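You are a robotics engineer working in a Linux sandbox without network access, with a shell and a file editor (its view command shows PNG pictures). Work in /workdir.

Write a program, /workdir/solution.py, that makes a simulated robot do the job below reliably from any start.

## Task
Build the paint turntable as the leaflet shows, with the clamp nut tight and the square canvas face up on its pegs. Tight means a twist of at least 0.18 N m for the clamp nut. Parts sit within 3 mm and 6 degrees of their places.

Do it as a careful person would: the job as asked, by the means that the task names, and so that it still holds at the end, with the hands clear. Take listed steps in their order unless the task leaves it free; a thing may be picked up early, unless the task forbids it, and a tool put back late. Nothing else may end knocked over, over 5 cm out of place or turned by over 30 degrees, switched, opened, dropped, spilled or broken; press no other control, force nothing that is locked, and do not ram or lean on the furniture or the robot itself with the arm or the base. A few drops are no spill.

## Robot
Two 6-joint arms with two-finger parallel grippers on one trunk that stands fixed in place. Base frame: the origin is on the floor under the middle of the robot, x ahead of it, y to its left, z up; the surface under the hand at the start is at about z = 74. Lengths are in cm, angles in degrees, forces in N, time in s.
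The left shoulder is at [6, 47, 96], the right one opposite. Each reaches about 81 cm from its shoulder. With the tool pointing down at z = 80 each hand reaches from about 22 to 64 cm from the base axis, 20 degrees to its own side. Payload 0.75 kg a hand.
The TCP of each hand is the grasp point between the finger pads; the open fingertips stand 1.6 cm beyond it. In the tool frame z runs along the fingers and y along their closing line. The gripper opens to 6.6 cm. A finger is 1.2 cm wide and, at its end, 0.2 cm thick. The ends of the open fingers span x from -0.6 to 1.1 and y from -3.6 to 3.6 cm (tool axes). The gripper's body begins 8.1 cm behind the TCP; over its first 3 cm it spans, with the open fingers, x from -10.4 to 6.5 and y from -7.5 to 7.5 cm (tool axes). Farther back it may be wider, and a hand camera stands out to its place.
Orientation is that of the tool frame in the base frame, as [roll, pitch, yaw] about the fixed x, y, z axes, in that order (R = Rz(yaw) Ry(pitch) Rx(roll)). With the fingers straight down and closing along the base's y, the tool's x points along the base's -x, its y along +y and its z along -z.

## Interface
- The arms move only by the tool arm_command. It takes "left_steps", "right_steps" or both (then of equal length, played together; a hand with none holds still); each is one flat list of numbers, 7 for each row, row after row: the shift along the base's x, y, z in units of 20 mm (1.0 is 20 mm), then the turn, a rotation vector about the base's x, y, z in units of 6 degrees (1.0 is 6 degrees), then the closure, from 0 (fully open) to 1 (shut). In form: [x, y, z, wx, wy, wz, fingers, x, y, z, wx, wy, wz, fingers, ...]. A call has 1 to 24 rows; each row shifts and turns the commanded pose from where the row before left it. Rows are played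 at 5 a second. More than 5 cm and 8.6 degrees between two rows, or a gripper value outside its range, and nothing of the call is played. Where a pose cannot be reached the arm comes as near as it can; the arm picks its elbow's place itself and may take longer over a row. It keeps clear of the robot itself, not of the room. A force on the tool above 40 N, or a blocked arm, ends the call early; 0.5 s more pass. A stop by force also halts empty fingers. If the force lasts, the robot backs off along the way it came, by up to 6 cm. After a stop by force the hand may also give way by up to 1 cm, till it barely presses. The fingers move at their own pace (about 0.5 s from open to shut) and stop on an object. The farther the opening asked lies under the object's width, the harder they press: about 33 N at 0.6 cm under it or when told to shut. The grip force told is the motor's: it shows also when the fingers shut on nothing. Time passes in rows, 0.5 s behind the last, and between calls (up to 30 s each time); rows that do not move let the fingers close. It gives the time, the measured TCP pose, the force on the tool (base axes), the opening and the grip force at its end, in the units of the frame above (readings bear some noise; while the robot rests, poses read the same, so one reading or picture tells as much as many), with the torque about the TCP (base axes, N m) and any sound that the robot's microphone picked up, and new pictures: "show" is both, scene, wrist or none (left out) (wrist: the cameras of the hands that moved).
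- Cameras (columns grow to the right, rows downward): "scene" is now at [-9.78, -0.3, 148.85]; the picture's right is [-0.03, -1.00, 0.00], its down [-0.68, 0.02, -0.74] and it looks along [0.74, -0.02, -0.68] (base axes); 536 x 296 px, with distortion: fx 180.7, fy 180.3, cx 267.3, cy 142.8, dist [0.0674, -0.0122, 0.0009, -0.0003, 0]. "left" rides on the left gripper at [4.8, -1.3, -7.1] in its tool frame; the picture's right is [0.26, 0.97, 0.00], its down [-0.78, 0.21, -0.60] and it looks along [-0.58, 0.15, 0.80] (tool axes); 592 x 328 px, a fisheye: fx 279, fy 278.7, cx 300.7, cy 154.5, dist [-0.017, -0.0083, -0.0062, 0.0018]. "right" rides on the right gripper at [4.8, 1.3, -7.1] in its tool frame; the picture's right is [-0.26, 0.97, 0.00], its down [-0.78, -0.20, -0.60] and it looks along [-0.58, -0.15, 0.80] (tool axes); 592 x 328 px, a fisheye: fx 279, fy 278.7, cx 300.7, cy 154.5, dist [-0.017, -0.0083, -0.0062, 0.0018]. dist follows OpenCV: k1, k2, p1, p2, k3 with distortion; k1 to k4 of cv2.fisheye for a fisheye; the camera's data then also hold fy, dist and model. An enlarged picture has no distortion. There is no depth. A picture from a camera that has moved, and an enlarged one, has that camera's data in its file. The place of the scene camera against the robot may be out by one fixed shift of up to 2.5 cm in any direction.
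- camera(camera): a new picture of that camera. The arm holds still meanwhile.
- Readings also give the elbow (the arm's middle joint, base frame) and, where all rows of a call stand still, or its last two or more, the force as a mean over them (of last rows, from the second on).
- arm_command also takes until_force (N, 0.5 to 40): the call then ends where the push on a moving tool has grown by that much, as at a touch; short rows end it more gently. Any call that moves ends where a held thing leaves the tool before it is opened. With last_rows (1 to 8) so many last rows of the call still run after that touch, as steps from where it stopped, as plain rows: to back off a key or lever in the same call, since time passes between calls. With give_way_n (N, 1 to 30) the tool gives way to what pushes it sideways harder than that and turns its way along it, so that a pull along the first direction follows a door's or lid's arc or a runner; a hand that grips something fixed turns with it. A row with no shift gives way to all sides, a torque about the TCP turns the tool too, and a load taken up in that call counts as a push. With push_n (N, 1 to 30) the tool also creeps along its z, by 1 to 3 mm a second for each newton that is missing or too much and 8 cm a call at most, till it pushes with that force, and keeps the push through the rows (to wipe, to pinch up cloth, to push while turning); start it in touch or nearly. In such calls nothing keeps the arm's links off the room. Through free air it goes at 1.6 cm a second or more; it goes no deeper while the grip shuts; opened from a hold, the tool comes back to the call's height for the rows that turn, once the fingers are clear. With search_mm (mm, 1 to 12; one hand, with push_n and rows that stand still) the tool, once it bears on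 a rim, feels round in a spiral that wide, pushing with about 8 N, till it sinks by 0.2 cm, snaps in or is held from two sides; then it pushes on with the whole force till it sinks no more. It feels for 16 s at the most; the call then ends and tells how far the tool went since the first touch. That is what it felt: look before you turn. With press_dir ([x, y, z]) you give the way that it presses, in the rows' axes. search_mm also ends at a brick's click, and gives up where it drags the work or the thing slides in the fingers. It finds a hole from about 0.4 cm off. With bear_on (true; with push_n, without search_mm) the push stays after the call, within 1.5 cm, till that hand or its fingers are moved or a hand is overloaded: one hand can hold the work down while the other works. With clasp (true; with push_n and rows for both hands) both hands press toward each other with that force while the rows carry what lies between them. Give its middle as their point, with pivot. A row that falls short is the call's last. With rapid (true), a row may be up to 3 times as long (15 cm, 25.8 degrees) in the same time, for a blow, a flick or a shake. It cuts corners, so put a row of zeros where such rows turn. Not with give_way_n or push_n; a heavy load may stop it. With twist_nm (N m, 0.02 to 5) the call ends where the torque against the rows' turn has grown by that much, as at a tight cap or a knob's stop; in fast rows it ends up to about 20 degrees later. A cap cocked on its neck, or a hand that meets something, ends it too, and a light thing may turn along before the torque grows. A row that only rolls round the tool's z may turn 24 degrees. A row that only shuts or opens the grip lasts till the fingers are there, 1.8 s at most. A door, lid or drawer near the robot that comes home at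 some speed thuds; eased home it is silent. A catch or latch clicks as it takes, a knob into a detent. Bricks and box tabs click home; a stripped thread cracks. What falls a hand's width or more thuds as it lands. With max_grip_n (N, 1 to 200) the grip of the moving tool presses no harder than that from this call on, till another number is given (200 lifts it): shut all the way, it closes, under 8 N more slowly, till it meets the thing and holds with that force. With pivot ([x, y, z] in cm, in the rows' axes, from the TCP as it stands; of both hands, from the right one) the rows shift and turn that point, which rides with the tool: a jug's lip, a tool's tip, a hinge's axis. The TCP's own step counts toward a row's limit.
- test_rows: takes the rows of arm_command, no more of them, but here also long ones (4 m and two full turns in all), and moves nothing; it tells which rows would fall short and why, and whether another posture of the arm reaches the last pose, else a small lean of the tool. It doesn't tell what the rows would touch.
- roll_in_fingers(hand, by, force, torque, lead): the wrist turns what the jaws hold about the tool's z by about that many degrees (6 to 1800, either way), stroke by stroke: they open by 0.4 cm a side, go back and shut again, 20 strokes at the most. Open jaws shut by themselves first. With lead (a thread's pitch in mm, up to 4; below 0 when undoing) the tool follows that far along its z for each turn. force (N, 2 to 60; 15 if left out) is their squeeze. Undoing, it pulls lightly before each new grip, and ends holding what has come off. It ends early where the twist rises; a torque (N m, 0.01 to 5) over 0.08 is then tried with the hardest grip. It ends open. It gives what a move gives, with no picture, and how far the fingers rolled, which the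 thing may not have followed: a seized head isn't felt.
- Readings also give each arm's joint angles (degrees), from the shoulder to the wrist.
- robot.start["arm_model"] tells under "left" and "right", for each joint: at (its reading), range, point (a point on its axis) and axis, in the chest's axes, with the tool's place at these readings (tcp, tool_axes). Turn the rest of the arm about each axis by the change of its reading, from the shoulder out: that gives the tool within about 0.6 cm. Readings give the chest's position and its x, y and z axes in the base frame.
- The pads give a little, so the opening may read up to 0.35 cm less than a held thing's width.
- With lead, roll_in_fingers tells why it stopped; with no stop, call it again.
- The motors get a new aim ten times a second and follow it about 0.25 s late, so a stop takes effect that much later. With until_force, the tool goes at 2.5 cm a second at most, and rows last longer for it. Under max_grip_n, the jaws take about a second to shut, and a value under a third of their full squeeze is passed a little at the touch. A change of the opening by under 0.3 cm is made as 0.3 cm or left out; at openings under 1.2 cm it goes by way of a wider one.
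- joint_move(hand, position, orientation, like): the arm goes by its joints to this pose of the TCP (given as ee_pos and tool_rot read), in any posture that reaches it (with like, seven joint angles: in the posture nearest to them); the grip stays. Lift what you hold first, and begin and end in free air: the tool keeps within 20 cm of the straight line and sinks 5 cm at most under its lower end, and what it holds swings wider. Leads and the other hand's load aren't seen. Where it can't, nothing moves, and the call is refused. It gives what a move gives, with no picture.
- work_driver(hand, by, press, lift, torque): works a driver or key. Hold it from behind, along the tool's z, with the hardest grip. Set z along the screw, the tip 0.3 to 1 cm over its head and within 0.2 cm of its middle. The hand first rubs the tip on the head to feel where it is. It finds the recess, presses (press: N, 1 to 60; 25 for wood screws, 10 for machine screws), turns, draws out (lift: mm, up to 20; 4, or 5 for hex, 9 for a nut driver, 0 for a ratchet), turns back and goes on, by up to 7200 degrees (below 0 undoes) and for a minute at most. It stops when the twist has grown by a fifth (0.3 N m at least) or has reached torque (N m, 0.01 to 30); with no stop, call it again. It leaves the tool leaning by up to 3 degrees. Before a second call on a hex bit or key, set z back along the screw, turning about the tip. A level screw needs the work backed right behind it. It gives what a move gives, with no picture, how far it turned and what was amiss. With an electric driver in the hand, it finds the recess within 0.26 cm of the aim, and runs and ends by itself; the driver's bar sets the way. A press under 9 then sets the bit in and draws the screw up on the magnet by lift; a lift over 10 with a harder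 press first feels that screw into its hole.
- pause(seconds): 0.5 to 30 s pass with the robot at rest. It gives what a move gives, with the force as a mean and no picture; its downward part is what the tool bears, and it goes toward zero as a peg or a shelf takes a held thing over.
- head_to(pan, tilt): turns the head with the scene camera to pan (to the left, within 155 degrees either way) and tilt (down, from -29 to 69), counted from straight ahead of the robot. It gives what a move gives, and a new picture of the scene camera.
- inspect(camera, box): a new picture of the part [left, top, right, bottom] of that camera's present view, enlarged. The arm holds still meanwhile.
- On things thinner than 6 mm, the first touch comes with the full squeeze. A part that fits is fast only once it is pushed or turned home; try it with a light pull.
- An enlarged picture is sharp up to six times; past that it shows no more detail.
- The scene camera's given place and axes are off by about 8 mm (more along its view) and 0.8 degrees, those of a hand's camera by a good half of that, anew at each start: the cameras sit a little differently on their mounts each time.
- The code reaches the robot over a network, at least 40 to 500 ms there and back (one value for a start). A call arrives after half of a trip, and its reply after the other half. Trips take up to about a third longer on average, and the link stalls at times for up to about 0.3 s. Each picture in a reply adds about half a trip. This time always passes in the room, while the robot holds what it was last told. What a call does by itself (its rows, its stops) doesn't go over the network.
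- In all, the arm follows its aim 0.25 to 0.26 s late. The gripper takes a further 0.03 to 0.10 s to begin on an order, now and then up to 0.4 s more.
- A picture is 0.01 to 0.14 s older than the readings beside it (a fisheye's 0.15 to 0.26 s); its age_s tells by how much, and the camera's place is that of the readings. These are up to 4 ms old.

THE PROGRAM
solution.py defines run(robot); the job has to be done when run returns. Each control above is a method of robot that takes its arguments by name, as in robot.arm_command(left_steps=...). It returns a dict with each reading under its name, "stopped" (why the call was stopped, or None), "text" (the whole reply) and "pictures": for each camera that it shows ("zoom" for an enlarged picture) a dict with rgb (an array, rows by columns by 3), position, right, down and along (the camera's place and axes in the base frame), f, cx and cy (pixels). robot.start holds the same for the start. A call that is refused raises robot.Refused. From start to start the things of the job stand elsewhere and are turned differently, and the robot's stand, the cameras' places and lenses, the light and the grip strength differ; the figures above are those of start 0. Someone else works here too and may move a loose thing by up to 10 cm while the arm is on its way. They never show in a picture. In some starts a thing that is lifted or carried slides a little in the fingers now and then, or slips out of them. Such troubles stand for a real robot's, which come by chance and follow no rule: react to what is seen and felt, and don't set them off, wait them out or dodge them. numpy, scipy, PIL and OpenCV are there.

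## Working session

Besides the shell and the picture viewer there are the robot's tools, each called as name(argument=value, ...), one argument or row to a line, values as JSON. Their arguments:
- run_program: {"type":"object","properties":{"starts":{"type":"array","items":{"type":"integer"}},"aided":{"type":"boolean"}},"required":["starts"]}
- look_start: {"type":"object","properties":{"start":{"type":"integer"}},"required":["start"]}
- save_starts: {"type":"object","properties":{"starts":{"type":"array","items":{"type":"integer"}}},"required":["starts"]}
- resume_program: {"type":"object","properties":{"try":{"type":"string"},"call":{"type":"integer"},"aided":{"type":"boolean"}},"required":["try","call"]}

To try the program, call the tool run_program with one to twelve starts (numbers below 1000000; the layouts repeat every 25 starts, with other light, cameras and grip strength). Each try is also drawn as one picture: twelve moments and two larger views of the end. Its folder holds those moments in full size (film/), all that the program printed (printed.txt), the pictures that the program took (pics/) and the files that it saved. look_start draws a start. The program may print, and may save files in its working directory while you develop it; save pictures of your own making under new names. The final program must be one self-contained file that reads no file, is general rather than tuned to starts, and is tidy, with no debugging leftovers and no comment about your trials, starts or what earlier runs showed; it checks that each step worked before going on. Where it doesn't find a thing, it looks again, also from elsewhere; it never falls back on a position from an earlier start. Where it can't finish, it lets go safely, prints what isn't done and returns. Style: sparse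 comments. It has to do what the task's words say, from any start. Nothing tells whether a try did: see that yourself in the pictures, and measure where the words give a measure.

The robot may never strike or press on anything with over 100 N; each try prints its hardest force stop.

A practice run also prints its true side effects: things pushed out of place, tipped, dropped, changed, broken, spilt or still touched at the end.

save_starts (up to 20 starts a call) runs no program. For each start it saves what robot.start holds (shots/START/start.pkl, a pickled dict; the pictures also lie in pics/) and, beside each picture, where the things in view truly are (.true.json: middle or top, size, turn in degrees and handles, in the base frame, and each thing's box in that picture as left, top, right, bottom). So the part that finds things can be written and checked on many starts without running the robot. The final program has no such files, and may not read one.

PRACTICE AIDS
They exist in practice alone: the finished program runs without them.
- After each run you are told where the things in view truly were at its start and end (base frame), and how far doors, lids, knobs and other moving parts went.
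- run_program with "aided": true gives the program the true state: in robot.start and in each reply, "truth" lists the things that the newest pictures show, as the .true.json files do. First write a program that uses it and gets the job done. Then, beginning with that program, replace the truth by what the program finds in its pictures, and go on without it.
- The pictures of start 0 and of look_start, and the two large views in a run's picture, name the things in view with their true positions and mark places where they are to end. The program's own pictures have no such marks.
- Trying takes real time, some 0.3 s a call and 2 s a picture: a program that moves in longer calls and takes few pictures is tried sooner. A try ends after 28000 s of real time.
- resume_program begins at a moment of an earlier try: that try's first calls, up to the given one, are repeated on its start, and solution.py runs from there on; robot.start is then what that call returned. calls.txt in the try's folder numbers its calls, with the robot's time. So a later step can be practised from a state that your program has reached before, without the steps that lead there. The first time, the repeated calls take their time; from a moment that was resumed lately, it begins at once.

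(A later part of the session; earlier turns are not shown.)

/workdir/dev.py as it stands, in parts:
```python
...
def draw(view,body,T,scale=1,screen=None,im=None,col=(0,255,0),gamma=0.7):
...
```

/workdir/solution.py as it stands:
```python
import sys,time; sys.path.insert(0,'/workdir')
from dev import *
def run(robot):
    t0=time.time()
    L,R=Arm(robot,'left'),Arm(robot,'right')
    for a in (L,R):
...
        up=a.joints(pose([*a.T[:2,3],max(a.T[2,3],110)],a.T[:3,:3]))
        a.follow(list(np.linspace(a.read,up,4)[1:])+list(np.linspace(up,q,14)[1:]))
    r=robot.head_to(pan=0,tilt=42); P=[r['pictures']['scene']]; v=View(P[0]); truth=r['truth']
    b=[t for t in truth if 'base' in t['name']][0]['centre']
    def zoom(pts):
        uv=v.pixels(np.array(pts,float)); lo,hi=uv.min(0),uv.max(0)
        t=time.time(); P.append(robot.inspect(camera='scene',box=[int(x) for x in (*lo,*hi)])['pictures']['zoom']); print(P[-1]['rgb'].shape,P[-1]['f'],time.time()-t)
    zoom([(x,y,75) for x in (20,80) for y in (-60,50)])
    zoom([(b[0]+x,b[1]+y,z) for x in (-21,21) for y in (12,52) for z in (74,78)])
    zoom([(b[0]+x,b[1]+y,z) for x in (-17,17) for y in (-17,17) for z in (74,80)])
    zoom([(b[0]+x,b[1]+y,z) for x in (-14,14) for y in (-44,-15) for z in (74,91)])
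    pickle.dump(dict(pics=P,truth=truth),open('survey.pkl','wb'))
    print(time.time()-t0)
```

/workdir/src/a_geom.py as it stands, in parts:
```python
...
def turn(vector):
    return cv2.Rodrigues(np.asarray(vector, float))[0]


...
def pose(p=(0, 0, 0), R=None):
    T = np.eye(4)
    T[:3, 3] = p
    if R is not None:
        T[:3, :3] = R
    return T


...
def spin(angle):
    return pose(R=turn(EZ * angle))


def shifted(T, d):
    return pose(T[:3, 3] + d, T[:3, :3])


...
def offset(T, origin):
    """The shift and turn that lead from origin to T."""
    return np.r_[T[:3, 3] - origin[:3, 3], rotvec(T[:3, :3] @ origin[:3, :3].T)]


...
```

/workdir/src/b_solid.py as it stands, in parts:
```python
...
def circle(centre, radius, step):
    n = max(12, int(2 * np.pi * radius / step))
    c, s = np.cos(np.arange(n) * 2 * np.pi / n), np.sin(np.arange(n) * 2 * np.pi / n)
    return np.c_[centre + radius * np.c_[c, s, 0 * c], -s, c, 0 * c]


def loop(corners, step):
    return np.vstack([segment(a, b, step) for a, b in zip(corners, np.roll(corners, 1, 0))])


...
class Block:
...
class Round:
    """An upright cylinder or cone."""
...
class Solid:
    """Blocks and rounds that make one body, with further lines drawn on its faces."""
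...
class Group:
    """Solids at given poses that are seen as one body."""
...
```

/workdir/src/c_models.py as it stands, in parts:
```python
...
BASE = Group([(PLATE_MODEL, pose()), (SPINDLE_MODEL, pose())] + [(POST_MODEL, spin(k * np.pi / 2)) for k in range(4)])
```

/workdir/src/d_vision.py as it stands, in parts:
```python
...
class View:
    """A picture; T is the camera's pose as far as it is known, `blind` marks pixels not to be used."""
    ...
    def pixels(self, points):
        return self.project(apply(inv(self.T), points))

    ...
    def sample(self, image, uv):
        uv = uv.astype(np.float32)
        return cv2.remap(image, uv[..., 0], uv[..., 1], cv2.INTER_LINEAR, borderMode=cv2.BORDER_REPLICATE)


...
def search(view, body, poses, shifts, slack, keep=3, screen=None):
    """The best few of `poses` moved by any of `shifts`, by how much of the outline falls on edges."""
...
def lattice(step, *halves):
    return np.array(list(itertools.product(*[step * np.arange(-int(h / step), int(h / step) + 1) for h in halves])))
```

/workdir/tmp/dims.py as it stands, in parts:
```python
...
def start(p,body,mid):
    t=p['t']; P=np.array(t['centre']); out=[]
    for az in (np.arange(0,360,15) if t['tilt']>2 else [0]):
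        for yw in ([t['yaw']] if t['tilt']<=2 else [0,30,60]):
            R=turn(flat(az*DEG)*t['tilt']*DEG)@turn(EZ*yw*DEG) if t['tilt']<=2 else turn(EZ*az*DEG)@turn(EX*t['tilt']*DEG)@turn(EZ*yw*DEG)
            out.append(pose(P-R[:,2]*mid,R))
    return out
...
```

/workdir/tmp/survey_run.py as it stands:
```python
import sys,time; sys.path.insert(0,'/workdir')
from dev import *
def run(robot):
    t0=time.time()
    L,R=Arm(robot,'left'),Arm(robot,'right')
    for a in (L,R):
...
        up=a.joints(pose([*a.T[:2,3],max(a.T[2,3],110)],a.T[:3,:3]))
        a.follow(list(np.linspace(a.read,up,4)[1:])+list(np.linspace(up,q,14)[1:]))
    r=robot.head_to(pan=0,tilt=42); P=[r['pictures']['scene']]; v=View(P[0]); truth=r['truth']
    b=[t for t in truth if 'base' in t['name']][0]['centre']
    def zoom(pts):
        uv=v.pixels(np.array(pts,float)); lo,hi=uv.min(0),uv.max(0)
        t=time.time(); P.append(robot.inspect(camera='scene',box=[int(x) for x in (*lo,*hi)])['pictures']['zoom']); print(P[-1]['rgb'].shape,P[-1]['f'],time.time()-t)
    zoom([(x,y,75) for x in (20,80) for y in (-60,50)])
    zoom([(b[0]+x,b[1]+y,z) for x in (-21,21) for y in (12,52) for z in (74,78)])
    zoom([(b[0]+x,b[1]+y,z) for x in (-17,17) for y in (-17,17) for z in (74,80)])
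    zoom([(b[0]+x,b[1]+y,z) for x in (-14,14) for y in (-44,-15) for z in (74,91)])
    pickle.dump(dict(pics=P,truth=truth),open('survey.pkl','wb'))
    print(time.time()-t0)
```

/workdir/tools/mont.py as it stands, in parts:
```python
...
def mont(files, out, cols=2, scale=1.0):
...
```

run_program(
  starts=[3,7],
  aided=true,
)

```text
start 3: the program crashed; ended at 10 s after 3 calls; force stops 0; side effects: none; picture: runs/018_start3/film.png
truly, at the start (base frame, cm): thrust bearing middle [35.3, 16.0, 75.4], turned -90.0 degrees; turntable hub middle [23.9, 36.0, 77.5], turned -177.0 degrees; turntable arm middle [43.0, 21.5, 75.5], turned 108.0 degrees; turntable arm middle [54.5, 32.8, 75.5], turned -115.0 degrees; thick washer middle [23.0, 12.8, 74.8], turned -106.0 degrees; canvas peg middle [42.7, 34.5, 77.0], turned -121.0 degrees; canvas peg middle [28.5, 16.5, 77.0], turned 93.0 degrees; canvas peg middle [36.4, 29.8, 77.0], turned 82.0 degrees; canvas peg middle [39.7, 43.4, 75.1], turned 169.0 degrees; square canvas middle [40.8, -41.6, 82.5], turned -90.0 degrees; splash wall middle [40.8, -21.9, 80.4], turned 0.0 degrees; splash wall middle [40.8, -26.4, 80.4], turned 0.0 degrees; splash wall middle [40.8, -30.9, 80.4], turned 0.0 degrees; splash wall middle [40.8, -35.4, 80.4], turned 0.0 degrees; clamp nut middle [54.8, 18.9, 75.5], turned 147.0 degrees; turntable base middle [40.8, -4.0, 77.2], turned -90.0 degrees
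truly, at the end (base frame, cm): thrust bearing middle [35.3, 16.0, 75.4], turned -90.0 degrees; turntable hub middle [23.9, 36.0, 77.5], turned -177.0 degrees; turntable arm middle [43.0, 21.5, 75.5], turned 108.0 degrees; turntable arm middle [54.5, 32.8, 75.5], turned -115.0 degrees; thick washer middle [23.0, 12.8, 74.8], turned -106.0 degrees; canvas peg middle [42.7, 34.5, 77.0], turned -121.0 degrees; canvas peg middle [28.5, 16.5, 77.0], turned 93.0 degrees; canvas peg middle [36.4, 29.8, 77.0], turned 82.0 degrees; canvas peg middle [39.7, 43.4, 75.1], turned 169.0 degrees; square canvas middle [40.8, -41.6, 82.5], turned -90.0 degrees; splash wall middle [40.8, -21.9, 80.4], turned 0.0 degrees; splash wall middle [40.8, -26.4, 80.4], turned 0.0 degrees; splash wall middle [40.8, -30.9, 80.4], turned 0.0 degrees; splash wall middle [40.8, -35.4, 80.4], turned 0.0 degrees; clamp nut middle [54.8, 18.9, 75.5], turned 147.0 degrees
Traceback (most recent call last):
  File "solution.py", line 11, in run
    b=[t for t in truth if 'base' in t['name']][0]['centre']
      ~~~~~~~~~~~~~~~~~~~~~~~~~~~~~~~~~~~~~~~~~^^^
IndexError: list index out of range

start 7: the program crashed; ended at 10 s after 3 calls; force stops 0; side effects: none; picture: runs/018_start7/film.png
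truly, at the start (base frame, cm): thrust bearing middle [28.5, 39.2, 75.3], turned -114.0 degrees; turntable hub middle [50.0, 43.7, 76.5], turned -111.0 degrees; turntable arm middle [41.7, 14.4, 75.5], turned 174.0 degrees; turntable arm middle [56.9, 28.1, 75.5], turned 22.0 degrees; thick washer middle [62.3, 19.1, 75.1], turned 180.0 degrees; canvas peg middle [44.8, 36.0, 77.0], turned 145.0 degrees; canvas peg middle [29.3, 26.1, 77.0], turned 112.0 degrees; canvas peg middle [28.1, 1.7, 76.1], turned -134.0 degrees; canvas peg middle [40.6, 19.9, 77.0], turned 108.0 degrees; square canvas middle [45.8, -41.6, 82.5], turned -90.0 degrees; splash wall middle [45.8, -21.9, 80.4], turned 0.0 degrees; splash wall middle [45.8, -26.4, 80.4], turned 0.0 degrees; splash wall middle [45.8, -30.9, 80.4], turned 0.0 degrees; splash wall middle [45.8, -35.4, 80.4], turned 0.0 degrees; clamp nut middle [35.7, 33.6, 75.5], turned -122.0 degrees; turntable base middle [45.8, -4.0, 77.2], turned -90.0 degrees
truly, at the end (base frame, cm): thrust bearing middle [28.5, 39.2, 75.3], turned -114.0 degrees; turntable hub middle [50.0, 43.7, 76.5], turned -111.0 degrees; turntable arm middle [41.7, 14.4, 75.5], turned 174.0 degrees; turntable arm middle [56.9, 28.1, 75.5], turned 22.0 degrees; thick washer middle [62.3, 19.1, 75.1], turned 180.0 degrees; canvas peg middle [44.8, 36.0, 77.0], turned 145.0 degrees; canvas peg middle [29.3, 26.1, 77.0], turned 112.0 degrees; canvas peg middle [28.1, 1.7, 76.1], turned -134.0 degrees; canvas peg middle [40.6, 19.9, 77.0], turned 108.0 degrees; square canvas middle [45.8, -41.6, 82.5], turned -90.0 degrees; splash wall middle [45.8, -21.9, 80.4], turned 0.0 degrees; splash wall middle [45.8, -26.4, 80.4], turned 0.0 degrees; splash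 wall middle [45.8, -30.9, 80.4], turned 0.0 degrees; splash wall middle [45.8, -35.4, 80.4], turned 0.0 degrees; clamp nut middle [35.7, 33.6, 75.5], turned -122.0 degrees
Traceback (most recent call last):
  File "solution.py", line 11, in run
    b=[t for t in truth if 'base' in t['name']][0]['centre']
      ~~~~~~~~~~~~~~~~~~~~~~~~~~~~~~~~~~~~~~~~~^^^
IndexError: list index out of range
```

```bash
cd /workdir; python3 - <<'E'
import json
T=json.load(open('shots/3/pics/000_scene.true.json'))
print(T.keys()); print([t['name'] for t in T['things']]); print([t for t in T['things'] if 'canvas'in t['name'] and 'square' in t['name'] or 'base' in t['name']])
E
cat runs/018_start3/printed.txt | head; ls runs/018_start3 runs/018_start3/pics; cat tmp/err2.py | head -40
```

```text
dict_keys(['time_s', 'things'])
['thrust bearing', 'turntable hub', 'turntable arm', 'turntable arm', 'thick washer', 'canvas peg', 'canvas peg', 'canvas peg', 'canvas peg', 'square canvas', 'splash wall', 'splash wall', 'splash wall', 'splash wall', 'clamp nut', 'turntable base']
[{'name': 'square canvas', 'centre': [40.8, -41.6, 82.5], 'size': [15.2, 15.2, 1.7], 'yaw': -90.0, 'tilt': 90, 'foot_top_z': [74.9, 90.1], 'box': [395, 129, 432, 188]}, {'name': 'turntable base', 'centre': [40.8, -4.0, 77.2], 'size': [29.0, 29.0, 4.6], 'yaw': -90.0, 'tilt': 0, 'foot_top_z': [74.9, 79.5], 'box': [258, 123, 339, 195]}]
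Traceback (most recent call last):
  File "solution.py", line 11, in run
    b=[t for t in truth if 'base' in t['name']][0]['centre']
      ~~~~~~~~~~~~~~~~~~~~~~~~~~~~~~~~~~~~~~~~~^^^
IndexError: list index out of range
runs/018_start3:
calls.txt
film
film.png
pics
printed.txt
solution.py

runs/018_start3/pics:
000_left.json
000_left.png
000_right.json
000_right.png
000_scene.json
000_scene.png
004_scene.json
004_scene.png
import sys; sys.path.insert(0,'/workdir')
from dev import *
import kin
def feats(o,mode):
    p,R,pts,ax=kin.fk(o['h'],o['q'],True); p=o['Tr'][:3,3]
    Jq=np.r_[np.cross(ax,p-pts).T,ax.T]
    tool=np.block([[R,0*R],[0*R,R]]); world=np.eye(6)
    rotonly=np.r_[0*ax.T,ax.T]; posonly=np.r_[np.cross(ax,p-pts).T,0*ax.T]
    return np.hstack([dict(q=Jq,t=tool,w=world,r=rotonly,p=posonly)[m] for m in mode])
W=np.array([1,1,1,20,20,20])
for mode in ('t','w','q','tw','qt','rp','qtw'):
  res=[]
  for s in (0,1,3,4):
    O=pickle.load(open(f'tmp/err{s}.pkl','rb'))
    for h in ('left','right'):
        oo=[o for o in O if o['h']==h and o['score']>0.6]
        A=np.vstack([feats(o,mode)*W[:,None] for o in oo]); b=np.hstack([offset(o['Tt'],o['Tr'])*W for o in oo])
        x=np.linalg.solve(A.T@A+np.eye(A.shape[1])*1e-2,A.T@b); r=(b-A@x).reshape(-1,6)/W*[1,1,1,57.3,57.3,57.3]; res.append(r)
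        if mode in('q','qt'): print(mode,s,h,len(oo),x[:6]/DEG,x[6:]*([1,1,1,57.3,57.3,57.3] if len(x)>6 else 1),r.std(0))
  print(mode,'rms',np.sqrt((np.vstack(res)**2).mean(0)))
```

```bash
cd /workdir; cat > tmp/st.py <<'E'
import sys; sys.path.insert(0,'/workdir')
from dev import *
def rough(view):
    step=0.5
    x,y=np.meshgrid(np.arange(15,95,step),np.arange(-50,45,step),indexing='ij')
    uv=view.pixels(np.stack([x,y,0*x+BOARD+PLATE],-1))
    top=view.sample(view.rgb,uv).astype(np.float32)+8
    blue=np.log(top[...,2]/top[...,0]).clip(-0.3,0.2)
    n=int(29/step)
    score=2*cv2.blur(blue,(n,n))-1.5*cv2.blur(blue,(n+14,n+14))
    i=np.unravel_index(score.argmax(),score.shape)
    return x[i],y[i],score[i]
for s in range(20):
    st=pickle.load(open(f'shots/{s}/start.pkl','rb')); v=View(st['pictures']['scene'])
    T=json.load(open(f'shots/{s}/pics/000_scene.true.json'))['things']
    b=[t['centre'] for t in T if 'base' in t['name']]
    print(s,np.round(rough(v),2),b,v.f)
E
python3 tmp/st.py
```

```text
0 [46.5  -5.5   0.27] [[45.8, -4.0, 77.2]] [180.7 180.3]
1 [43.  -7.5  0.3] [[45.8, -9.0, 77.2]] [244.9 244.3]
2 [56.   -3.    0.25] [[55.8, -4.0, 77.2]] [202.2 201.7]
3 [39.5  -4.    0.27] [[40.8, -4.0, 77.2]] [211.2 210.7]
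4 [50.5  -3.5   0.29] [[50.8, -4.0, 77.2]] [201.4 200.9]
5 [56.   -7.    0.25] [[55.8, -9.0, 77.2]] [214.2 213.7]
6 [47.   0.   0.3] [[45.8, -4.0, 77.2]] [203.5 203. ]
7 [45.  -4.   0.3] [[45.8, -4.0, 77.2]] [232.2 231.6]
8 [52.   -2.5   0.28] [] [185.8 185.4]
9 [53.   -3.5   0.28] [[50.8, -4.0, 77.2]] [200.4 199.9]
10 [ 46.   -12.5    0.29] [[45.8, -14.0, 77.2]] [219.7 219.2]
11 [45.   -1.5   0.27] [[45.8, -4.0, 77.2]] [246.  245.4]
12 [51.  -2.   0.3] [[50.8, -4.0, 77.2]] [231.8 231.3]
13 [51.   -4.5   0.28] [[50.8, -4.0, 77.2]] [190.  189.5]
14 [52.5  -4.    0.28] [[50.8, -4.0, 77.2]] [209.4 208.9]
15 [45.5 -6.5  0.3] [[45.8, -9.0, 77.2]] [193.6 193.1]
16 [43.5 -3.5  0.3] [[45.8, -4.0, 77.2]] [205.5 205. ]
17 [47.5  -7.5   0.29] [[45.8, -9.0, 77.2]] [230.9 230.4]
18 [47.5 -3.5  0.3] [[45.8, -4.0, 77.2]] [185.6 185.1]
19 [49.5  -1.5   0.27] [[50.8, -4.0, 77.2]] [186.3 185.8]
```

```bash
cd /workdir; python3 - <<'E'
s=open('tmp/survey_run.py').read()
s=s.replace("def run(robot):",open('tmp/st.py').read().split('from dev import *\n')[1].split('for s in')[0]+"def run(robot):")
s=s.replace("b=[t for t in truth if 'base' in t['name']][0]['centre']","b=rough(v)")
s=s.replace("    zoom([(x,y,75) for x in (20,80) for y in (-60,50)])\n","    zoom([(b[0]+x,b[1]+y,z) for x in (-20,20) for y in (-47,47) for z in (74,80)])\n")
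s=s.replace("for x in (-21,21) for y in (12,52)","for x in (-23,23) for y in (0,54)")
open('tmp/survey_run.py','w').write(s); open('solution.py','w').write(s)
E
tail -20 solution.py
```

```text
    i=np.unravel_index(score.argmax(),score.shape)
    return x[i],y[i],score[i]
def run(robot):
    t0=time.time()
    L,R=Arm(robot,'left'),Arm(robot,'right')
    for a in (L,R):
        q=a.joints(pose([26,a.side*47,114],tool_axes(0,0)))
        up=a.joints(pose([*a.T[:2,3],max(a.T[2,3],110)],a.T[:3,:3]))
        a.follow(list(np.linspace(a.read,up,4)[1:])+list(np.linspace(up,q,14)[1:]))
    r=robot.head_to(pan=0,tilt=42); P=[r['pictures']['scene']]; v=View(P[0]); truth=r['truth']
    b=rough(v)
    def zoom(pts):
        uv=v.pixels(np.array(pts,float)); lo,hi=uv.min(0),uv.max(0)
        t=time.time(); P.append(robot.inspect(camera='scene',box=[int(x) for x in (*lo,*hi)])['pictures']['zoom']); print(P[-1]['rgb'].shape,P[-1]['f'],time.time()-t)
    zoom([(b[0]+x,b[1]+y,z) for x in (-20,20) for y in (-47,47) for z in (74,80)])
    zoom([(b[0]+x,b[1]+y,z) for x in (-23,23) for y in (0,54) for z in (74,78)])
    zoom([(b[0]+x,b[1]+y,z) for x in (-17,17) for y in (-17,17) for z in (74,80)])
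    zoom([(b[0]+x,b[1]+y,z) for x in (-14,14) for y in (-44,-15) for z in (74,91)])
    pickle.dump(dict(pics=P,truth=truth),open('survey.pkl','wb'))
    print(time.time()-t0)
```

run_program(
  starts=[3,7,11,16,19,1],
  aided=true,
)

```text
start 3: the program ran to its end; ended at 11 s after 7 calls; force stops 0; side effects: none; picture: runs/019_start3/film.png
truly, at the start (base frame, cm): thrust bearing middle [35.3, 16.0, 75.4], turned -90.0 degrees; turntable hub middle [23.9, 36.0, 77.5], turned -177.0 degrees; turntable arm middle [43.0, 21.5, 75.5], turned 108.0 degrees; turntable arm middle [54.5, 32.8, 75.5], turned -115.0 degrees; thick washer middle [23.0, 12.8, 74.8], turned -106.0 degrees; canvas peg middle [42.7, 34.5, 77.0], turned -121.0 degrees; canvas peg middle [28.5, 16.5, 77.0], turned 93.0 degrees; canvas peg middle [36.4, 29.8, 77.0], turned 82.0 degrees; canvas peg middle [39.7, 43.4, 75.1], turned 169.0 degrees; square canvas middle [40.8, -41.6, 82.5], turned -90.0 degrees; splash wall middle [40.8, -21.9, 80.4], turned 0.0 degrees; splash wall middle [40.8, -26.4, 80.4], turned 0.0 degrees; splash wall middle [40.8, -30.9, 80.4], turned 0.0 degrees; splash wall middle [40.8, -35.4, 80.4], turned 0.0 degrees; clamp nut middle [54.8, 18.9, 75.5], turned 147.0 degrees; turntable base middle [40.8, -4.0, 77.2], turned -90.0 degrees
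truly, at the end (base frame, cm): thrust bearing middle [35.3, 16.0, 75.4], turned -90.0 degrees; turntable hub middle [23.9, 36.0, 77.5], turned -177.0 degrees; turntable arm middle [43.0, 21.5, 75.5], turned 108.0 degrees; turntable arm middle [54.5, 32.8, 75.5], turned -115.0 degrees; thick washer middle [23.0, 12.8, 74.8], turned -106.0 degrees; canvas peg middle [42.7, 34.5, 77.0], turned -121.0 degrees; canvas peg middle [28.5, 16.5, 77.0], turned 93.0 degrees; canvas peg middle [36.4, 29.8, 77.0], turned 82.0 degrees; canvas peg middle [39.7, 43.4, 75.1], turned 169.0 degrees; square canvas middle [40.8, -41.6, 82.5], turned -90.0 degrees; splash wall middle [40.8, -21.9, 80.4], turned 0.0 degrees; splash wall middle [40.8, -26.4, 80.4], turned 0.0 degrees; splash wall middle [40.8, -30.9, 80.4], turned 0.0 degrees; splash wall middle [40.8, -35.4, 80.4], turned 0.0 degrees; clamp nut middle [54.8, 18.9, 75.5], turned 147.0 degrees
(294, 536, 3) 382.5 0.35269832611083984
(294, 536, 3) 563.0 0.39987921714782715
(294, 536, 3) 748.7 0.37494945526123047
(294, 536, 3) 704.4 0.3121676445007324
7.358081817626953

start 7: the program ran to its end; ended at 11 s after 7 calls; force stops 0; side effects: none; picture: runs/019_start7/film.png
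truly, at the start (base frame, cm): thrust bearing middle [28.5, 39.2, 75.3], turned -114.0 degrees; turntable hub middle [50.0, 43.7, 76.5], turned -111.0 degrees; turntable arm middle [41.7, 14.4, 75.5], turned 174.0 degrees; turntable arm middle [56.9, 28.1, 75.5], turned 22.0 degrees; thick washer middle [62.3, 19.1, 75.1], turned 180.0 degrees; canvas peg middle [44.8, 36.0, 77.0], turned 145.0 degrees; canvas peg middle [29.3, 26.1, 77.0], turned 112.0 degrees; canvas peg middle [28.1, 1.7, 76.1], turned -134.0 degrees; canvas peg middle [40.6, 19.9, 77.0], turned 108.0 degrees; square canvas middle [45.8, -41.6, 82.5], turned -90.0 degrees; splash wall middle [45.8, -21.9, 80.4], turned 0.0 degrees; splash wall middle [45.8, -26.4, 80.4], turned 0.0 degrees; splash wall middle [45.8, -30.9, 80.4], turned 0.0 degrees; splash wall middle [45.8, -35.4, 80.4], turned 0.0 degrees; clamp nut middle [35.7, 33.6, 75.5], turned -122.0 degrees; turntable base middle [45.8, -4.0, 77.2], turned -90.0 degrees
truly, at the end (base frame, cm): thrust bearing middle [28.5, 39.2, 75.3], turned -114.0 degrees; turntable hub middle [50.0, 43.7, 76.5], turned -111.0 degrees; turntable arm middle [41.7, 14.4, 75.5], turned 174.0 degrees; turntable arm middle [56.9, 28.1, 75.5], turned 22.0 degrees; thick washer middle [62.3, 19.1, 75.1], turned 180.0 degrees; canvas peg middle [44.8, 36.0, 77.0], turned 145.0 degrees; canvas peg middle [29.3, 26.1, 77.0], turned 112.0 degrees; canvas peg middle [28.1, 1.7, 76.1], turned -134.0 degrees; canvas peg middle [40.6, 19.9, 77.0], turned 108.0 degrees; square canvas middle [45.8, -41.6, 82.5], turned -90.0 degrees; splash wall middle [45.8, -21.9, 80.4], turned 0.0 degrees; splash wall middle [45.8, -26.4, 80.4], turned 0.0 degrees; splash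 wall middle [45.8, -30.9, 80.4], turned 0.0 degrees; splash wall middle [45.8, -35.4, 80.4], turned 0.0 degrees; clamp nut middle [35.7, 33.6, 75.5], turned -122.0 degrees
(294, 536, 3) 407.3 0.35387659072875977
(294, 536, 3) 621.8 0.31774139404296875
(294, 536, 3) 818.4 0.33805108070373535
(294, 536, 3) 746.7 0.3161592483520508
6.669950485229492

start 11: the program ran to its end; ended at 11 s after 7 calls; force stops 0; side effects: none; picture: runs/019_start11/film.png
truly, at the start (base frame, cm): thrust bearing middle [38.8, 32.5, 75.4], turned 48.0 degrees; turntable hub middle [66.8, 31.2, 76.4], turned 26.0 degrees; turntable arm middle [49.8, 26.0, 75.5], turned -90.0 degrees; turntable arm middle [53.8, 13.7, 75.5], turned 4.0 degrees; thick washer middle [43.8, 23.8, 75.1], turned 51.0 degrees; canvas peg middle [55.6, 34.3, 77.0], turned -119.0 degrees; canvas peg middle [28.1, 38.8, 76.1], turned -179.0 degrees; canvas peg middle [61.4, 19.7, 77.0], turned 55.0 degrees; canvas peg middle [58.9, 25.0, 77.0], turned 149.0 degrees; square canvas middle [45.8, -41.6, 82.5], turned -90.0 degrees; splash wall middle [45.8, -21.9, 80.4], turned 0.0 degrees; splash wall middle [45.8, -26.4, 80.4], turned 0.0 degrees; splash wall middle [45.8, -30.9, 80.4], turned 0.0 degrees; splash wall middle [45.8, -35.4, 80.4], turned 0.0 degrees; clamp nut middle [46.5, 40.6, 75.3], turned 77.0 degrees; turntable base middle [45.8, -4.0, 77.2], turned -90.0 degrees
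truly, at the end (base frame, cm): thrust bearing middle [38.8, 32.5, 75.4], turned 48.0 degrees; turntable hub middle [66.8, 31.2, 76.4], turned 26.0 degrees; turntable arm middle [49.8, 26.0, 75.5], turned -90.0 degrees; turntable arm middle [53.8, 13.7, 75.5], turned 4.0 degrees; thick washer middle [43.8, 23.8, 75.1], turned 51.0 degrees; canvas peg middle [55.6, 34.3, 77.0], turned -119.0 degrees; canvas peg middle [28.1, 38.8, 76.1], turned -179.0 degrees; canvas peg middle [61.4, 19.7, 77.0], turned 55.0 degrees; canvas peg middle [58.9, 25.0, 77.0], turned 149.0 degrees; square canvas middle [45.8, -41.6, 82.5], turned -90.0 degrees; splash wall middle [45.8, -21.9, 80.4], turned 0.0 degrees; splash wall middle [45.8, -26.4, 80.4], turned 0.0 degrees; splash wall middle [45.8, -30.9, 80.4], turned 0.0 degrees; splash wall middle [45.8, -35.4, 80.4], turned 0.0 degrees; clamp nut middle [46.5, 40.6, 75.3], turned 77.0 degrees
(294, 536, 3) 404.4 0.39608073234558105
(294, 536, 3) 614.5 0.3139655590057373
(294, 536, 3) 818.5 0.30457067489624023
(294, 536, 3) 743.0 0.2955954074859619
6.956996440887451

start 16: the program ran to its end; ended at 12 s after 7 calls; force stops 0; side effects: none; picture: runs/019_start16/film.png
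truly, at the start (base frame, cm): thrust bearing middle [43.8, 14.1, 75.4], turned 118.0 degrees; turntable hub middle [42.5, 21.7, 77.5], turned 162.0 degrees; turntable arm middle [49.8, 26.0, 75.5], turned -90.0 degrees; turntable arm middle [60.0, 22.1, 75.5], turned -71.0 degrees; thick washer middle [45.0, 35.2, 75.1], turned -60.0 degrees; canvas peg middle [50.3, 48.9, 75.1], turned 151.0 degrees; canvas peg middle [29.2, 38.0, 77.0], turned 8.0 degrees; canvas peg middle [30.9, 17.1, 77.0], turned 0.0 degrees; canvas peg middle [39.2, 30.7, 77.0], turned -26.0 degrees; square canvas middle [45.8, -41.6, 82.5], turned -90.0 degrees; splash wall middle [45.8, -21.9, 80.4], turned 0.0 degrees; splash wall middle [45.8, -26.4, 80.4], turned 0.0 degrees; splash wall middle [45.8, -30.9, 80.4], turned 0.0 degrees; splash wall middle [45.8, -35.4, 80.4], turned 0.0 degrees; clamp nut middle [53.9, 39.3, 75.5], turned -112.0 degrees; turntable base middle [45.8, -4.0, 77.2], turned -90.0 degrees
truly, at the end (base frame, cm): thrust bearing middle [43.8, 14.1, 75.4], turned 118.0 degrees; turntable hub middle [42.5, 21.7, 77.5], turned 162.0 degrees; turntable arm middle [49.8, 26.0, 75.5], turned -90.0 degrees; turntable arm middle [60.0, 22.1, 75.5], turned -71.0 degrees; thick washer middle [45.0, 35.2, 75.1], turned -60.0 degrees; canvas peg middle [50.3, 48.9, 75.1], turned 151.0 degrees; canvas peg middle [29.2, 38.0, 77.0], turned 8.0 degrees; canvas peg middle [30.9, 17.1, 77.0], turned 0.0 degrees; canvas peg middle [39.2, 30.7, 77.0], turned -26.0 degrees; square canvas middle [45.8, -41.6, 82.5], turned -90.0 degrees; splash wall middle [45.8, -21.9, 80.4], turned 0.0 degrees; splash wall middle [45.8, -26.4, 80.4], turned 0.0 degrees; splash wall middle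 [45.8, -30.9, 80.4], turned 0.0 degrees; splash wall middle [45.8, -35.4, 80.4], turned 0.0 degrees; clamp nut middle [53.9, 39.3, 75.5], turned -112.0 degrees
(294, 536, 3) 402.7 0.6060655117034912
(294, 536, 3) 611.2 0.5075037479400635
(294, 536, 3) 801.0 0.3849337100982666
(294, 536, 3) 742.4 0.42371129989624023
7.974178314208984

start 19: the program ran to its end; ended at 11 s after 7 calls; force stops 0; side effects: none; picture: runs/019_start19/film.png
truly, at the start (base frame, cm): thrust bearing middle [33.9, 21.0, 75.4], turned 176.0 degrees; turntable hub middle [67.6, 19.3, 77.5], turned 106.0 degrees; turntable arm middle [57.4, 41.1, 75.3], turned -25.0 degrees; turntable arm middle [61.8, 26.0, 75.5], turned -90.0 degrees; thick washer middle [42.9, 28.2, 75.1], turned 118.0 degrees; canvas peg middle [30.6, 29.8, 75.2], turned -172.0 degrees; canvas peg middle [56.6, 20.3, 77.0], turned -30.0 degrees; canvas peg middle [36.3, 13.8, 77.0], turned 168.0 degrees; canvas peg middle [47.8, 16.8, 77.0], turned 20.0 degrees; square canvas middle [50.8, -41.6, 82.5], turned -90.0 degrees; splash wall middle [50.8, -21.9, 80.4], turned 0.0 degrees; splash wall middle [50.8, -26.4, 80.4], turned 0.0 degrees; splash wall middle [50.8, -30.9, 80.4], turned 0.0 degrees; splash wall middle [50.8, -35.4, 80.4], turned 0.0 degrees; clamp nut middle [42.7, 19.7, 75.5], turned 11.0 degrees; turntable base middle [50.8, -4.0, 77.2], turned -90.0 degrees
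truly, at the end (base frame, cm): thrust bearing middle [33.9, 21.0, 75.4], turned 176.0 degrees; turntable hub middle [67.6, 19.3, 77.5], turned 106.0 degrees; turntable arm middle [57.4, 41.1, 75.3], turned -25.0 degrees; turntable arm middle [61.8, 26.0, 75.5], turned -90.0 degrees; thick washer middle [42.9, 28.2, 75.1], turned 118.0 degrees; canvas peg middle [30.6, 29.8, 75.2], turned -172.0 degrees; canvas peg middle [56.6, 20.3, 77.0], turned -30.0 degrees; canvas peg middle [36.3, 13.8, 77.0], turned 168.0 degrees; canvas peg middle [47.8, 16.8, 77.0], turned 20.0 degrees; square canvas middle [50.8, -41.6, 82.5], turned -90.0 degrees; splash wall middle [50.8, -21.9, 80.4], turned 0.0 degrees; splash wall middle [50.8, -26.4, 80.4], turned 0.0 degrees; splash wall middle [50.8, -30.9, 80.4], turned 0.0 degrees; splash wall middle [50.8, -35.4, 80.4], turned 0.0 degrees; clamp nut middle [42.7, 19.7, 75.5], turned 11.0 degrees
(294, 536, 3) 426.4 0.4359283447265625
(294, 536, 3) 665.2 0.34108781814575195
(294, 536, 3) 872.4 0.33004307746887207
(294, 536, 3) 796.6 0.3219728469848633
6.682832717895508

start 1: the program ran to its end; ended at 11 s after 7 calls; force stops 0; side effects: none; picture: runs/019_start1/film.png
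truly, at the start (base frame, cm): thrust bearing middle [62.1, 14.4, 75.4], turned 18.0 degrees; turntable hub middle [58.9, 21.7, 77.5], turned 7.0 degrees; turntable arm middle [49.8, 21.0, 75.5], turned -90.0 degrees; turntable arm middle [44.6, 34.4, 75.4], turned 94.0 degrees; thick washer middle [28.9, 30.3, 75.1], turned -35.0 degrees; canvas peg middle [45.5, 14.0, 77.0], turned 177.0 degrees; canvas peg middle [54.3, 34.5, 77.0], turned -84.0 degrees; canvas peg middle [28.2, 13.2, 76.1], turned 51.0 degrees; canvas peg middle [33.9, 9.9, 77.0], turned -141.0 degrees; square canvas middle [45.8, -46.5, 82.5], turned -90.0 degrees; splash wall middle [45.8, -26.8, 80.4], turned 0.0 degrees; splash wall middle [45.8, -31.3, 80.4], turned 0.0 degrees; splash wall middle [45.8, -35.8, 80.4], turned 0.0 degrees; splash wall middle [45.8, -40.3, 80.4], turned 0.0 degrees; clamp nut middle [28.3, 35.6, 75.3], turned -15.0 degrees; turntable base middle [45.8, -9.0, 77.2], turned -90.0 degrees
truly, at the end (base frame, cm): thrust bearing middle [62.1, 14.4, 75.4], turned 18.0 degrees; turntable hub middle [58.9, 21.7, 77.5], turned 7.0 degrees; turntable arm middle [49.8, 21.0, 75.5], turned -90.0 degrees; turntable arm middle [44.6, 34.4, 75.4], turned 94.0 degrees; thick washer middle [28.9, 30.3, 75.1], turned -35.0 degrees; canvas peg middle [45.5, 14.0, 77.0], turned 177.0 degrees; canvas peg middle [54.3, 34.5, 77.0], turned -84.0 degrees; canvas peg middle [28.2, 13.2, 76.1], turned 51.0 degrees; canvas peg middle [33.9, 9.9, 77.0], turned -141.0 degrees; square canvas middle [45.8, -46.5, 82.5], turned -90.0 degrees; splash wall middle [45.8, -26.8, 80.4], turned 0.0 degrees; splash wall middle [45.8, -31.3, 80.4], turned 0.0 degrees; splash wall middle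 [45.8, -35.8, 80.4], turned 0.0 degrees; splash wall middle [45.8, -40.3, 80.4], turned 0.0 degrees; clamp nut middle [28.3, 35.6, 75.3], turned -15.0 degrees
(294, 536, 3) 398.7 0.40381312370300293
(294, 536, 3) 602.8 0.4408702850341797
(294, 536, 3) 798.5 0.33894991874694824
(294, 536, 3) 726.7 0.4652221202850342
7.172734260559082
```

```bash
cd /workdir; python3 - <<'E'
import sys; sys.path.insert(0,'/workdir')
from dev import *
ims=[]
for s in (3,7,11,16,19,1):
    D=pickle.load(open(f'runs/019_start{s}/survey.pkl','rb'))
    ims+=[D['pics'][k]['rgb'][...,::-1].copy() for k in (1,2,4)]
mont(ims,'tmp/m.png',3,1)
E
```

```text
(no output)
```

View /workdir/tmp/m.png

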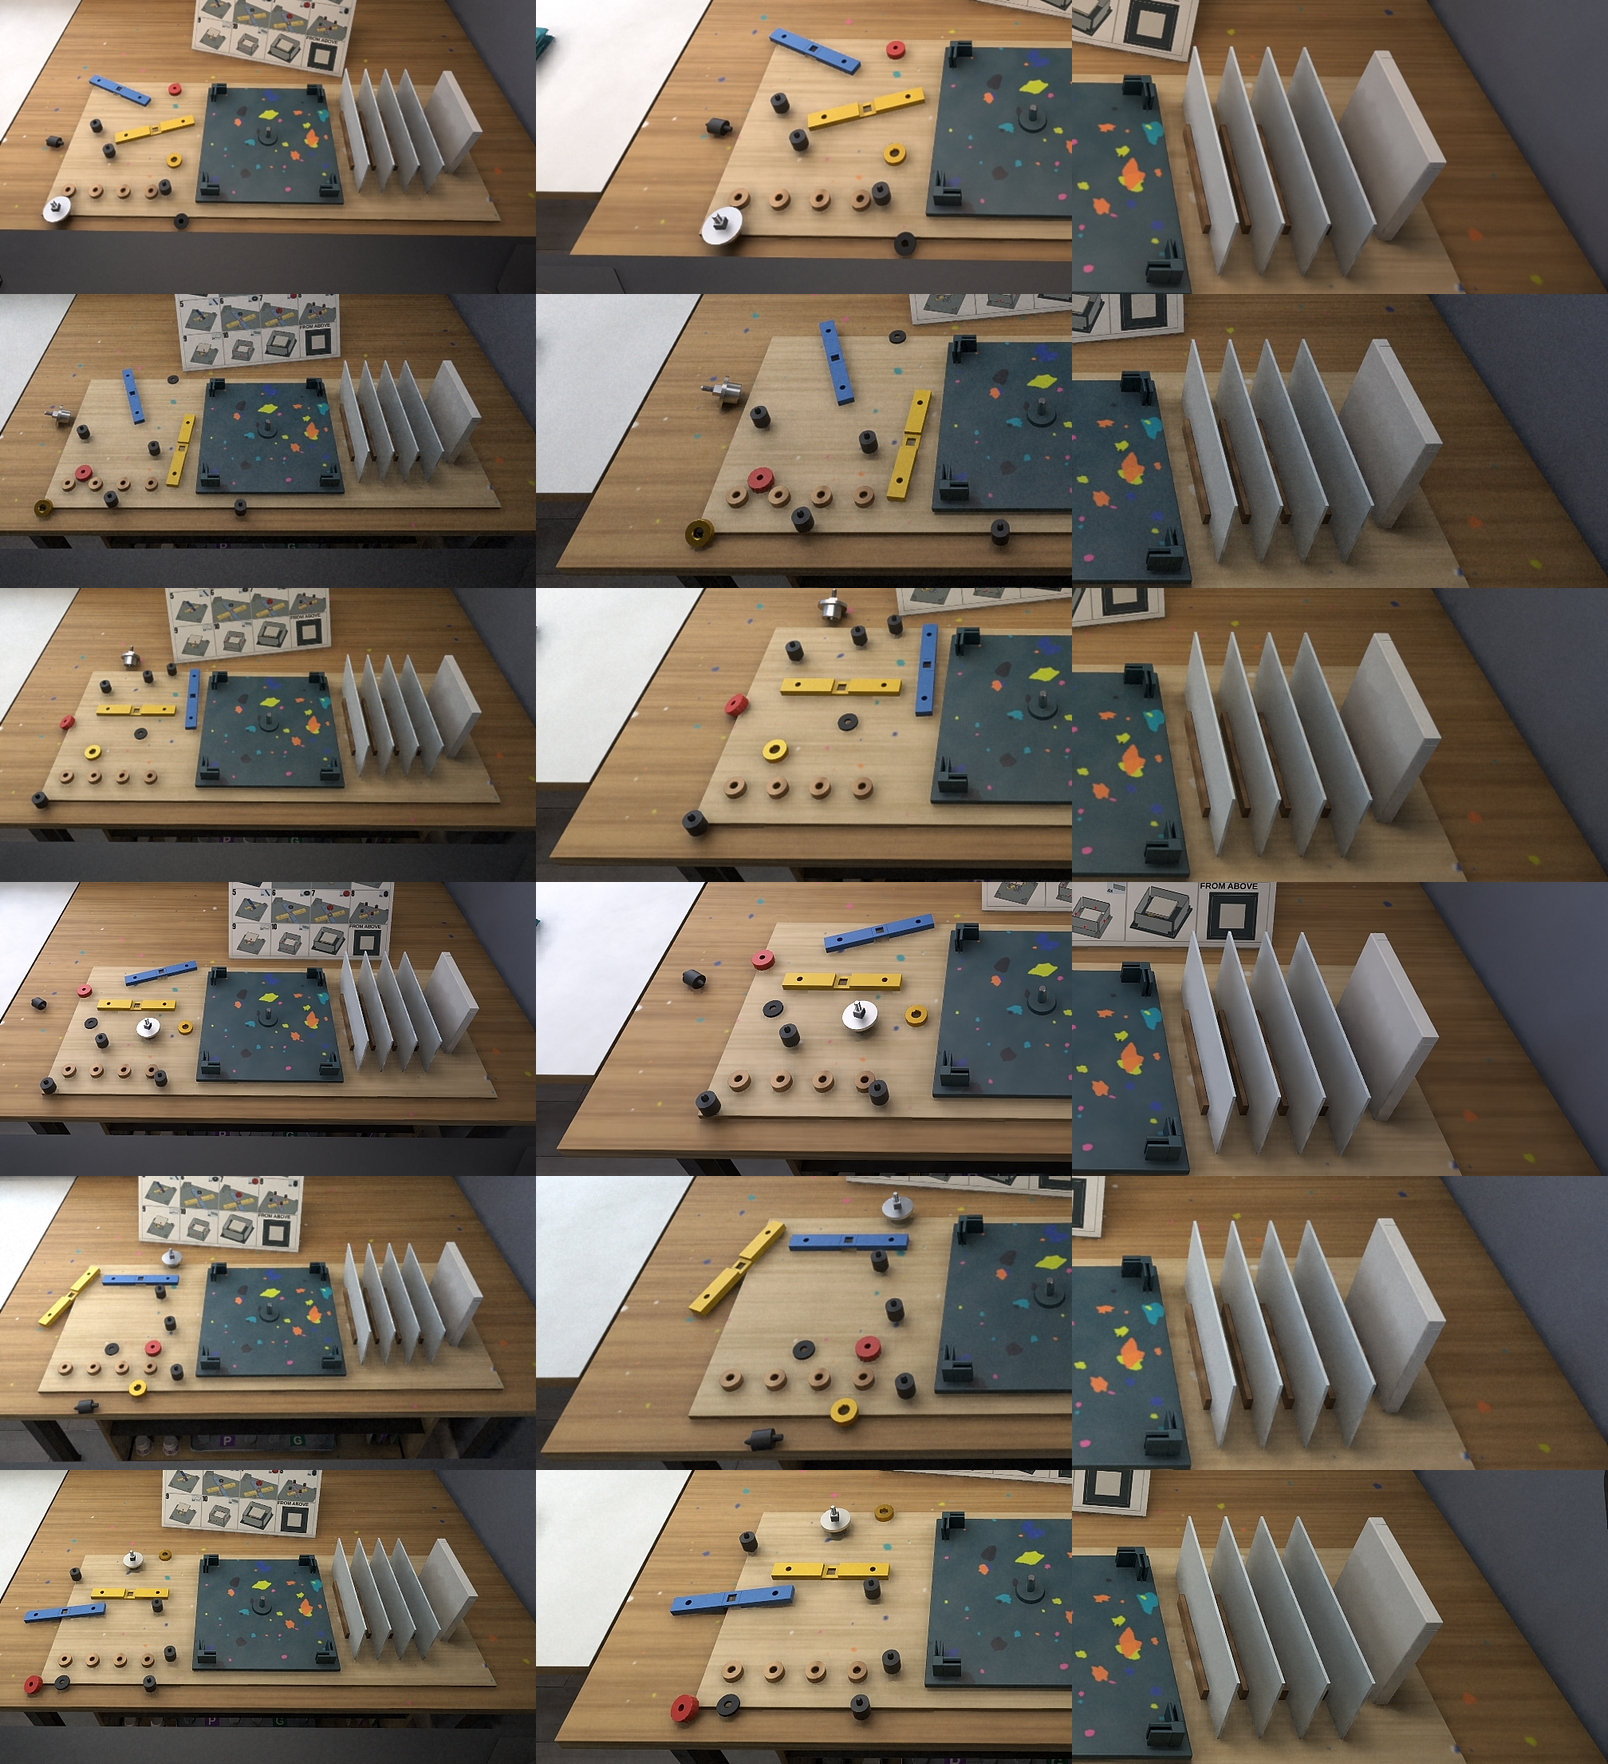

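```bash
cd /workdir; cat >> src/c_models.py <<'E'
FINE_STEP = 0.09
ARM_HALF, ARM_HEIGHT, PEG_HOLE, PIN, SHOULDER = 8.8, 1.2, 6.4, 1.05, 3.28
FLANGE, SQUARE, STUD = 2.3, 3.5, 5.3
WALL_HALF, WALL_HEIGHT, CANVAS_HALF, CANVAS_HEIGHT = 11.95, 11.0, 7.6, 1.7


def square(half, z):
    return loop([(half, half, z), (half, -half, z), (-half, -half, z), (-half, half, z)], FINE_STEP)


def ring_model(height, radius, bore):
    return Solid([Round(0, height, radius)], [circle(EZ * z, bore, FINE_STEP) for z in (0, height)], FINE_STEP)


def arm_model(z0, z1):
    ends = [Block((side * 1.24, -1.2, 0), (side * ARM_HALF, 1.2, ARM_HEIGHT - 0.02)) for side in (-1, 1)]
    holes = [circle([x, 0, z], 0.416, FINE_STEP) for x in (-PEG_HOLE, PEG_HOLE) for z in (0, ARM_HEIGHT - 0.02)]
    return Solid(ends + [Block((-1.24, -1.2, z0), (1.24, 1.2, z1))], holes + [square(0.63, z0), square(0.63, z1)], 0.2)


def canvas_model(inner=5.2):
    bars = [Block((side * inner, -CANVAS_HALF, 0), (side * CANVAS_HALF, CANVAS_HALF, 1.6)) for side in (-1, 1)]
    return Solid([Block((-CANVAS_HALF, -CANVAS_HALF, 0), (CANVAS_HALF, CANVAS_HALF, CANVAS_HEIGHT))],
                 [square(inner, 0)[::3]], 0.3)


BEARING_MODEL, WASHER_MODEL, NUT_MODEL = ring_model(1.0, 1.6, 0.74), ring_model(0.45, 1.4, 0.46), ring_model(1.3, 1.54, 0.425)
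HUB_MODEL = Solid([Round(0, 1.8, 1.58), Round(1.8, FLANGE, 2.4), Block((-0.6, -0.6, FLANGE), (0.6, 0.6, SQUARE)),
                   Round(SQUARE, STUD, 0.38)], step=FINE_STEP)
PEG_MODEL = Solid([Round(0, PIN, 0.38), Round(PIN, SHOULDER, 1.16), Round(SHOULDER, 3.76, 0.4), Round(3.76, 4.3, 0.4, 0.15)],
                  step=FINE_STEP)
YELLOW_MODEL, BLUE_MODEL = arm_model(0, 0.575), arm_model(0.605, ARM_HEIGHT - 0.02)
WALL_MODEL = Solid([Block((-WALL_HALF, -0.15, 0), (WALL_HALF, 0.15, WALL_HEIGHT))], step=0.3)
CANVAS_MODEL = canvas_model()
BOARD_MODEL = Solid([Block((-17, -44, TABLE - BOARD), (17, 44, 0))], step=0.6)
E
cat > tmp/st2.py <<'E'
import sys,time; sys.path.insert(0,'/workdir')
from dev import *
RACK=[pose([0,-17.9-4.5*k,0]) for k in range(4)]; CAN=pose([0,-37.6-0.85,7.6],turn(-EX*np.pi/2))
ST=Group([(BASE,pose()),(BOARD_MODEL,pose())]+[(WALL_MODEL,T) for T in RACK]+[(CANVAS_MODEL,CAN)])
exec(open('tmp/st.py').read().split('from dev import *\n')[1].split('for s in')[0])
def station(D):
    V=[View(p) for p in D['pics']]; b=rough(V[0]); B=pose([b[0],b[1],BOARD])
    c=search(V[1],ST,[shifted(B,d)@spin(a*DEG) for a in (-2,0,2) for d in [0*EX]],lattice(0.4,3,3,2.1),2,4)
    F=max((Fit([V[1]],ST,T,[2,2,2,.03,.03,.03],(6,3)) for T in c),key=lambda f:f.score)
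    F=Fit(V[1:],ST,F.T,[2,2,2,.03,.03,.03],(4,3))
    return V,F
if __name__=='__main__':
  ims=[]
  for s in (3,7,11,16,19,1):
    D=pickle.load(open(f'runs/019_start{s}/survey.pkl','rb')); t=time.time(); V,F=station(D)
    tr=json.load(open(f'shots/{s}/pics/000_scene.true.json'))['things']; b=[t['centre'] for t in tr if 'base' in t['name']][0]; B=pose([b[0],b[1],BOARD])
    print(s,F.score,offset(F.T,B)*[1,1,1,57,57,57],time.time()-t)
    for v in V: v.T=B@inv(F.T)@v.T
    pickle.dump(dict(V=[(p,v.T) for p,v in zip(D['pics'],V)],B=B,truth=tr),open(f'tmp/sv{s}.pkl','wb'))
    if s in (3,11): ims+=[draw(V[k],ST,B,1.5) for k in (2,4)]
  mont(ims,'tmp/m.png',2,1)
E
python3 tmp/st2.py
```

```text
3 0.7155651395988147 [-1.71 -0.09 -0.18 -0.18 -0.22 -0.78] 1.689333200454712
7 0.726979471801484 [-0.56 -0.64 -0.46 -0.52 -0.25 -0.11] 1.6936962604522705
11 0.712931203432167 [-1.39  2.17  0.17  0.2   0.02 -0.16] 1.4332232475280762
16 0.7347744821932439 [-1.46  0.29 -1.08  0.46  0.52 -0.28] 1.183650016784668
19 0.7172420199697452 [-1.65  1.97  0.19 -0.17 -0.06  0.31] 1.1628446578979492
1 0.7507654591451997 [-2.61  1.03 -0.79 -0.31  0.19 -0.35] 1.3208787441253662
```

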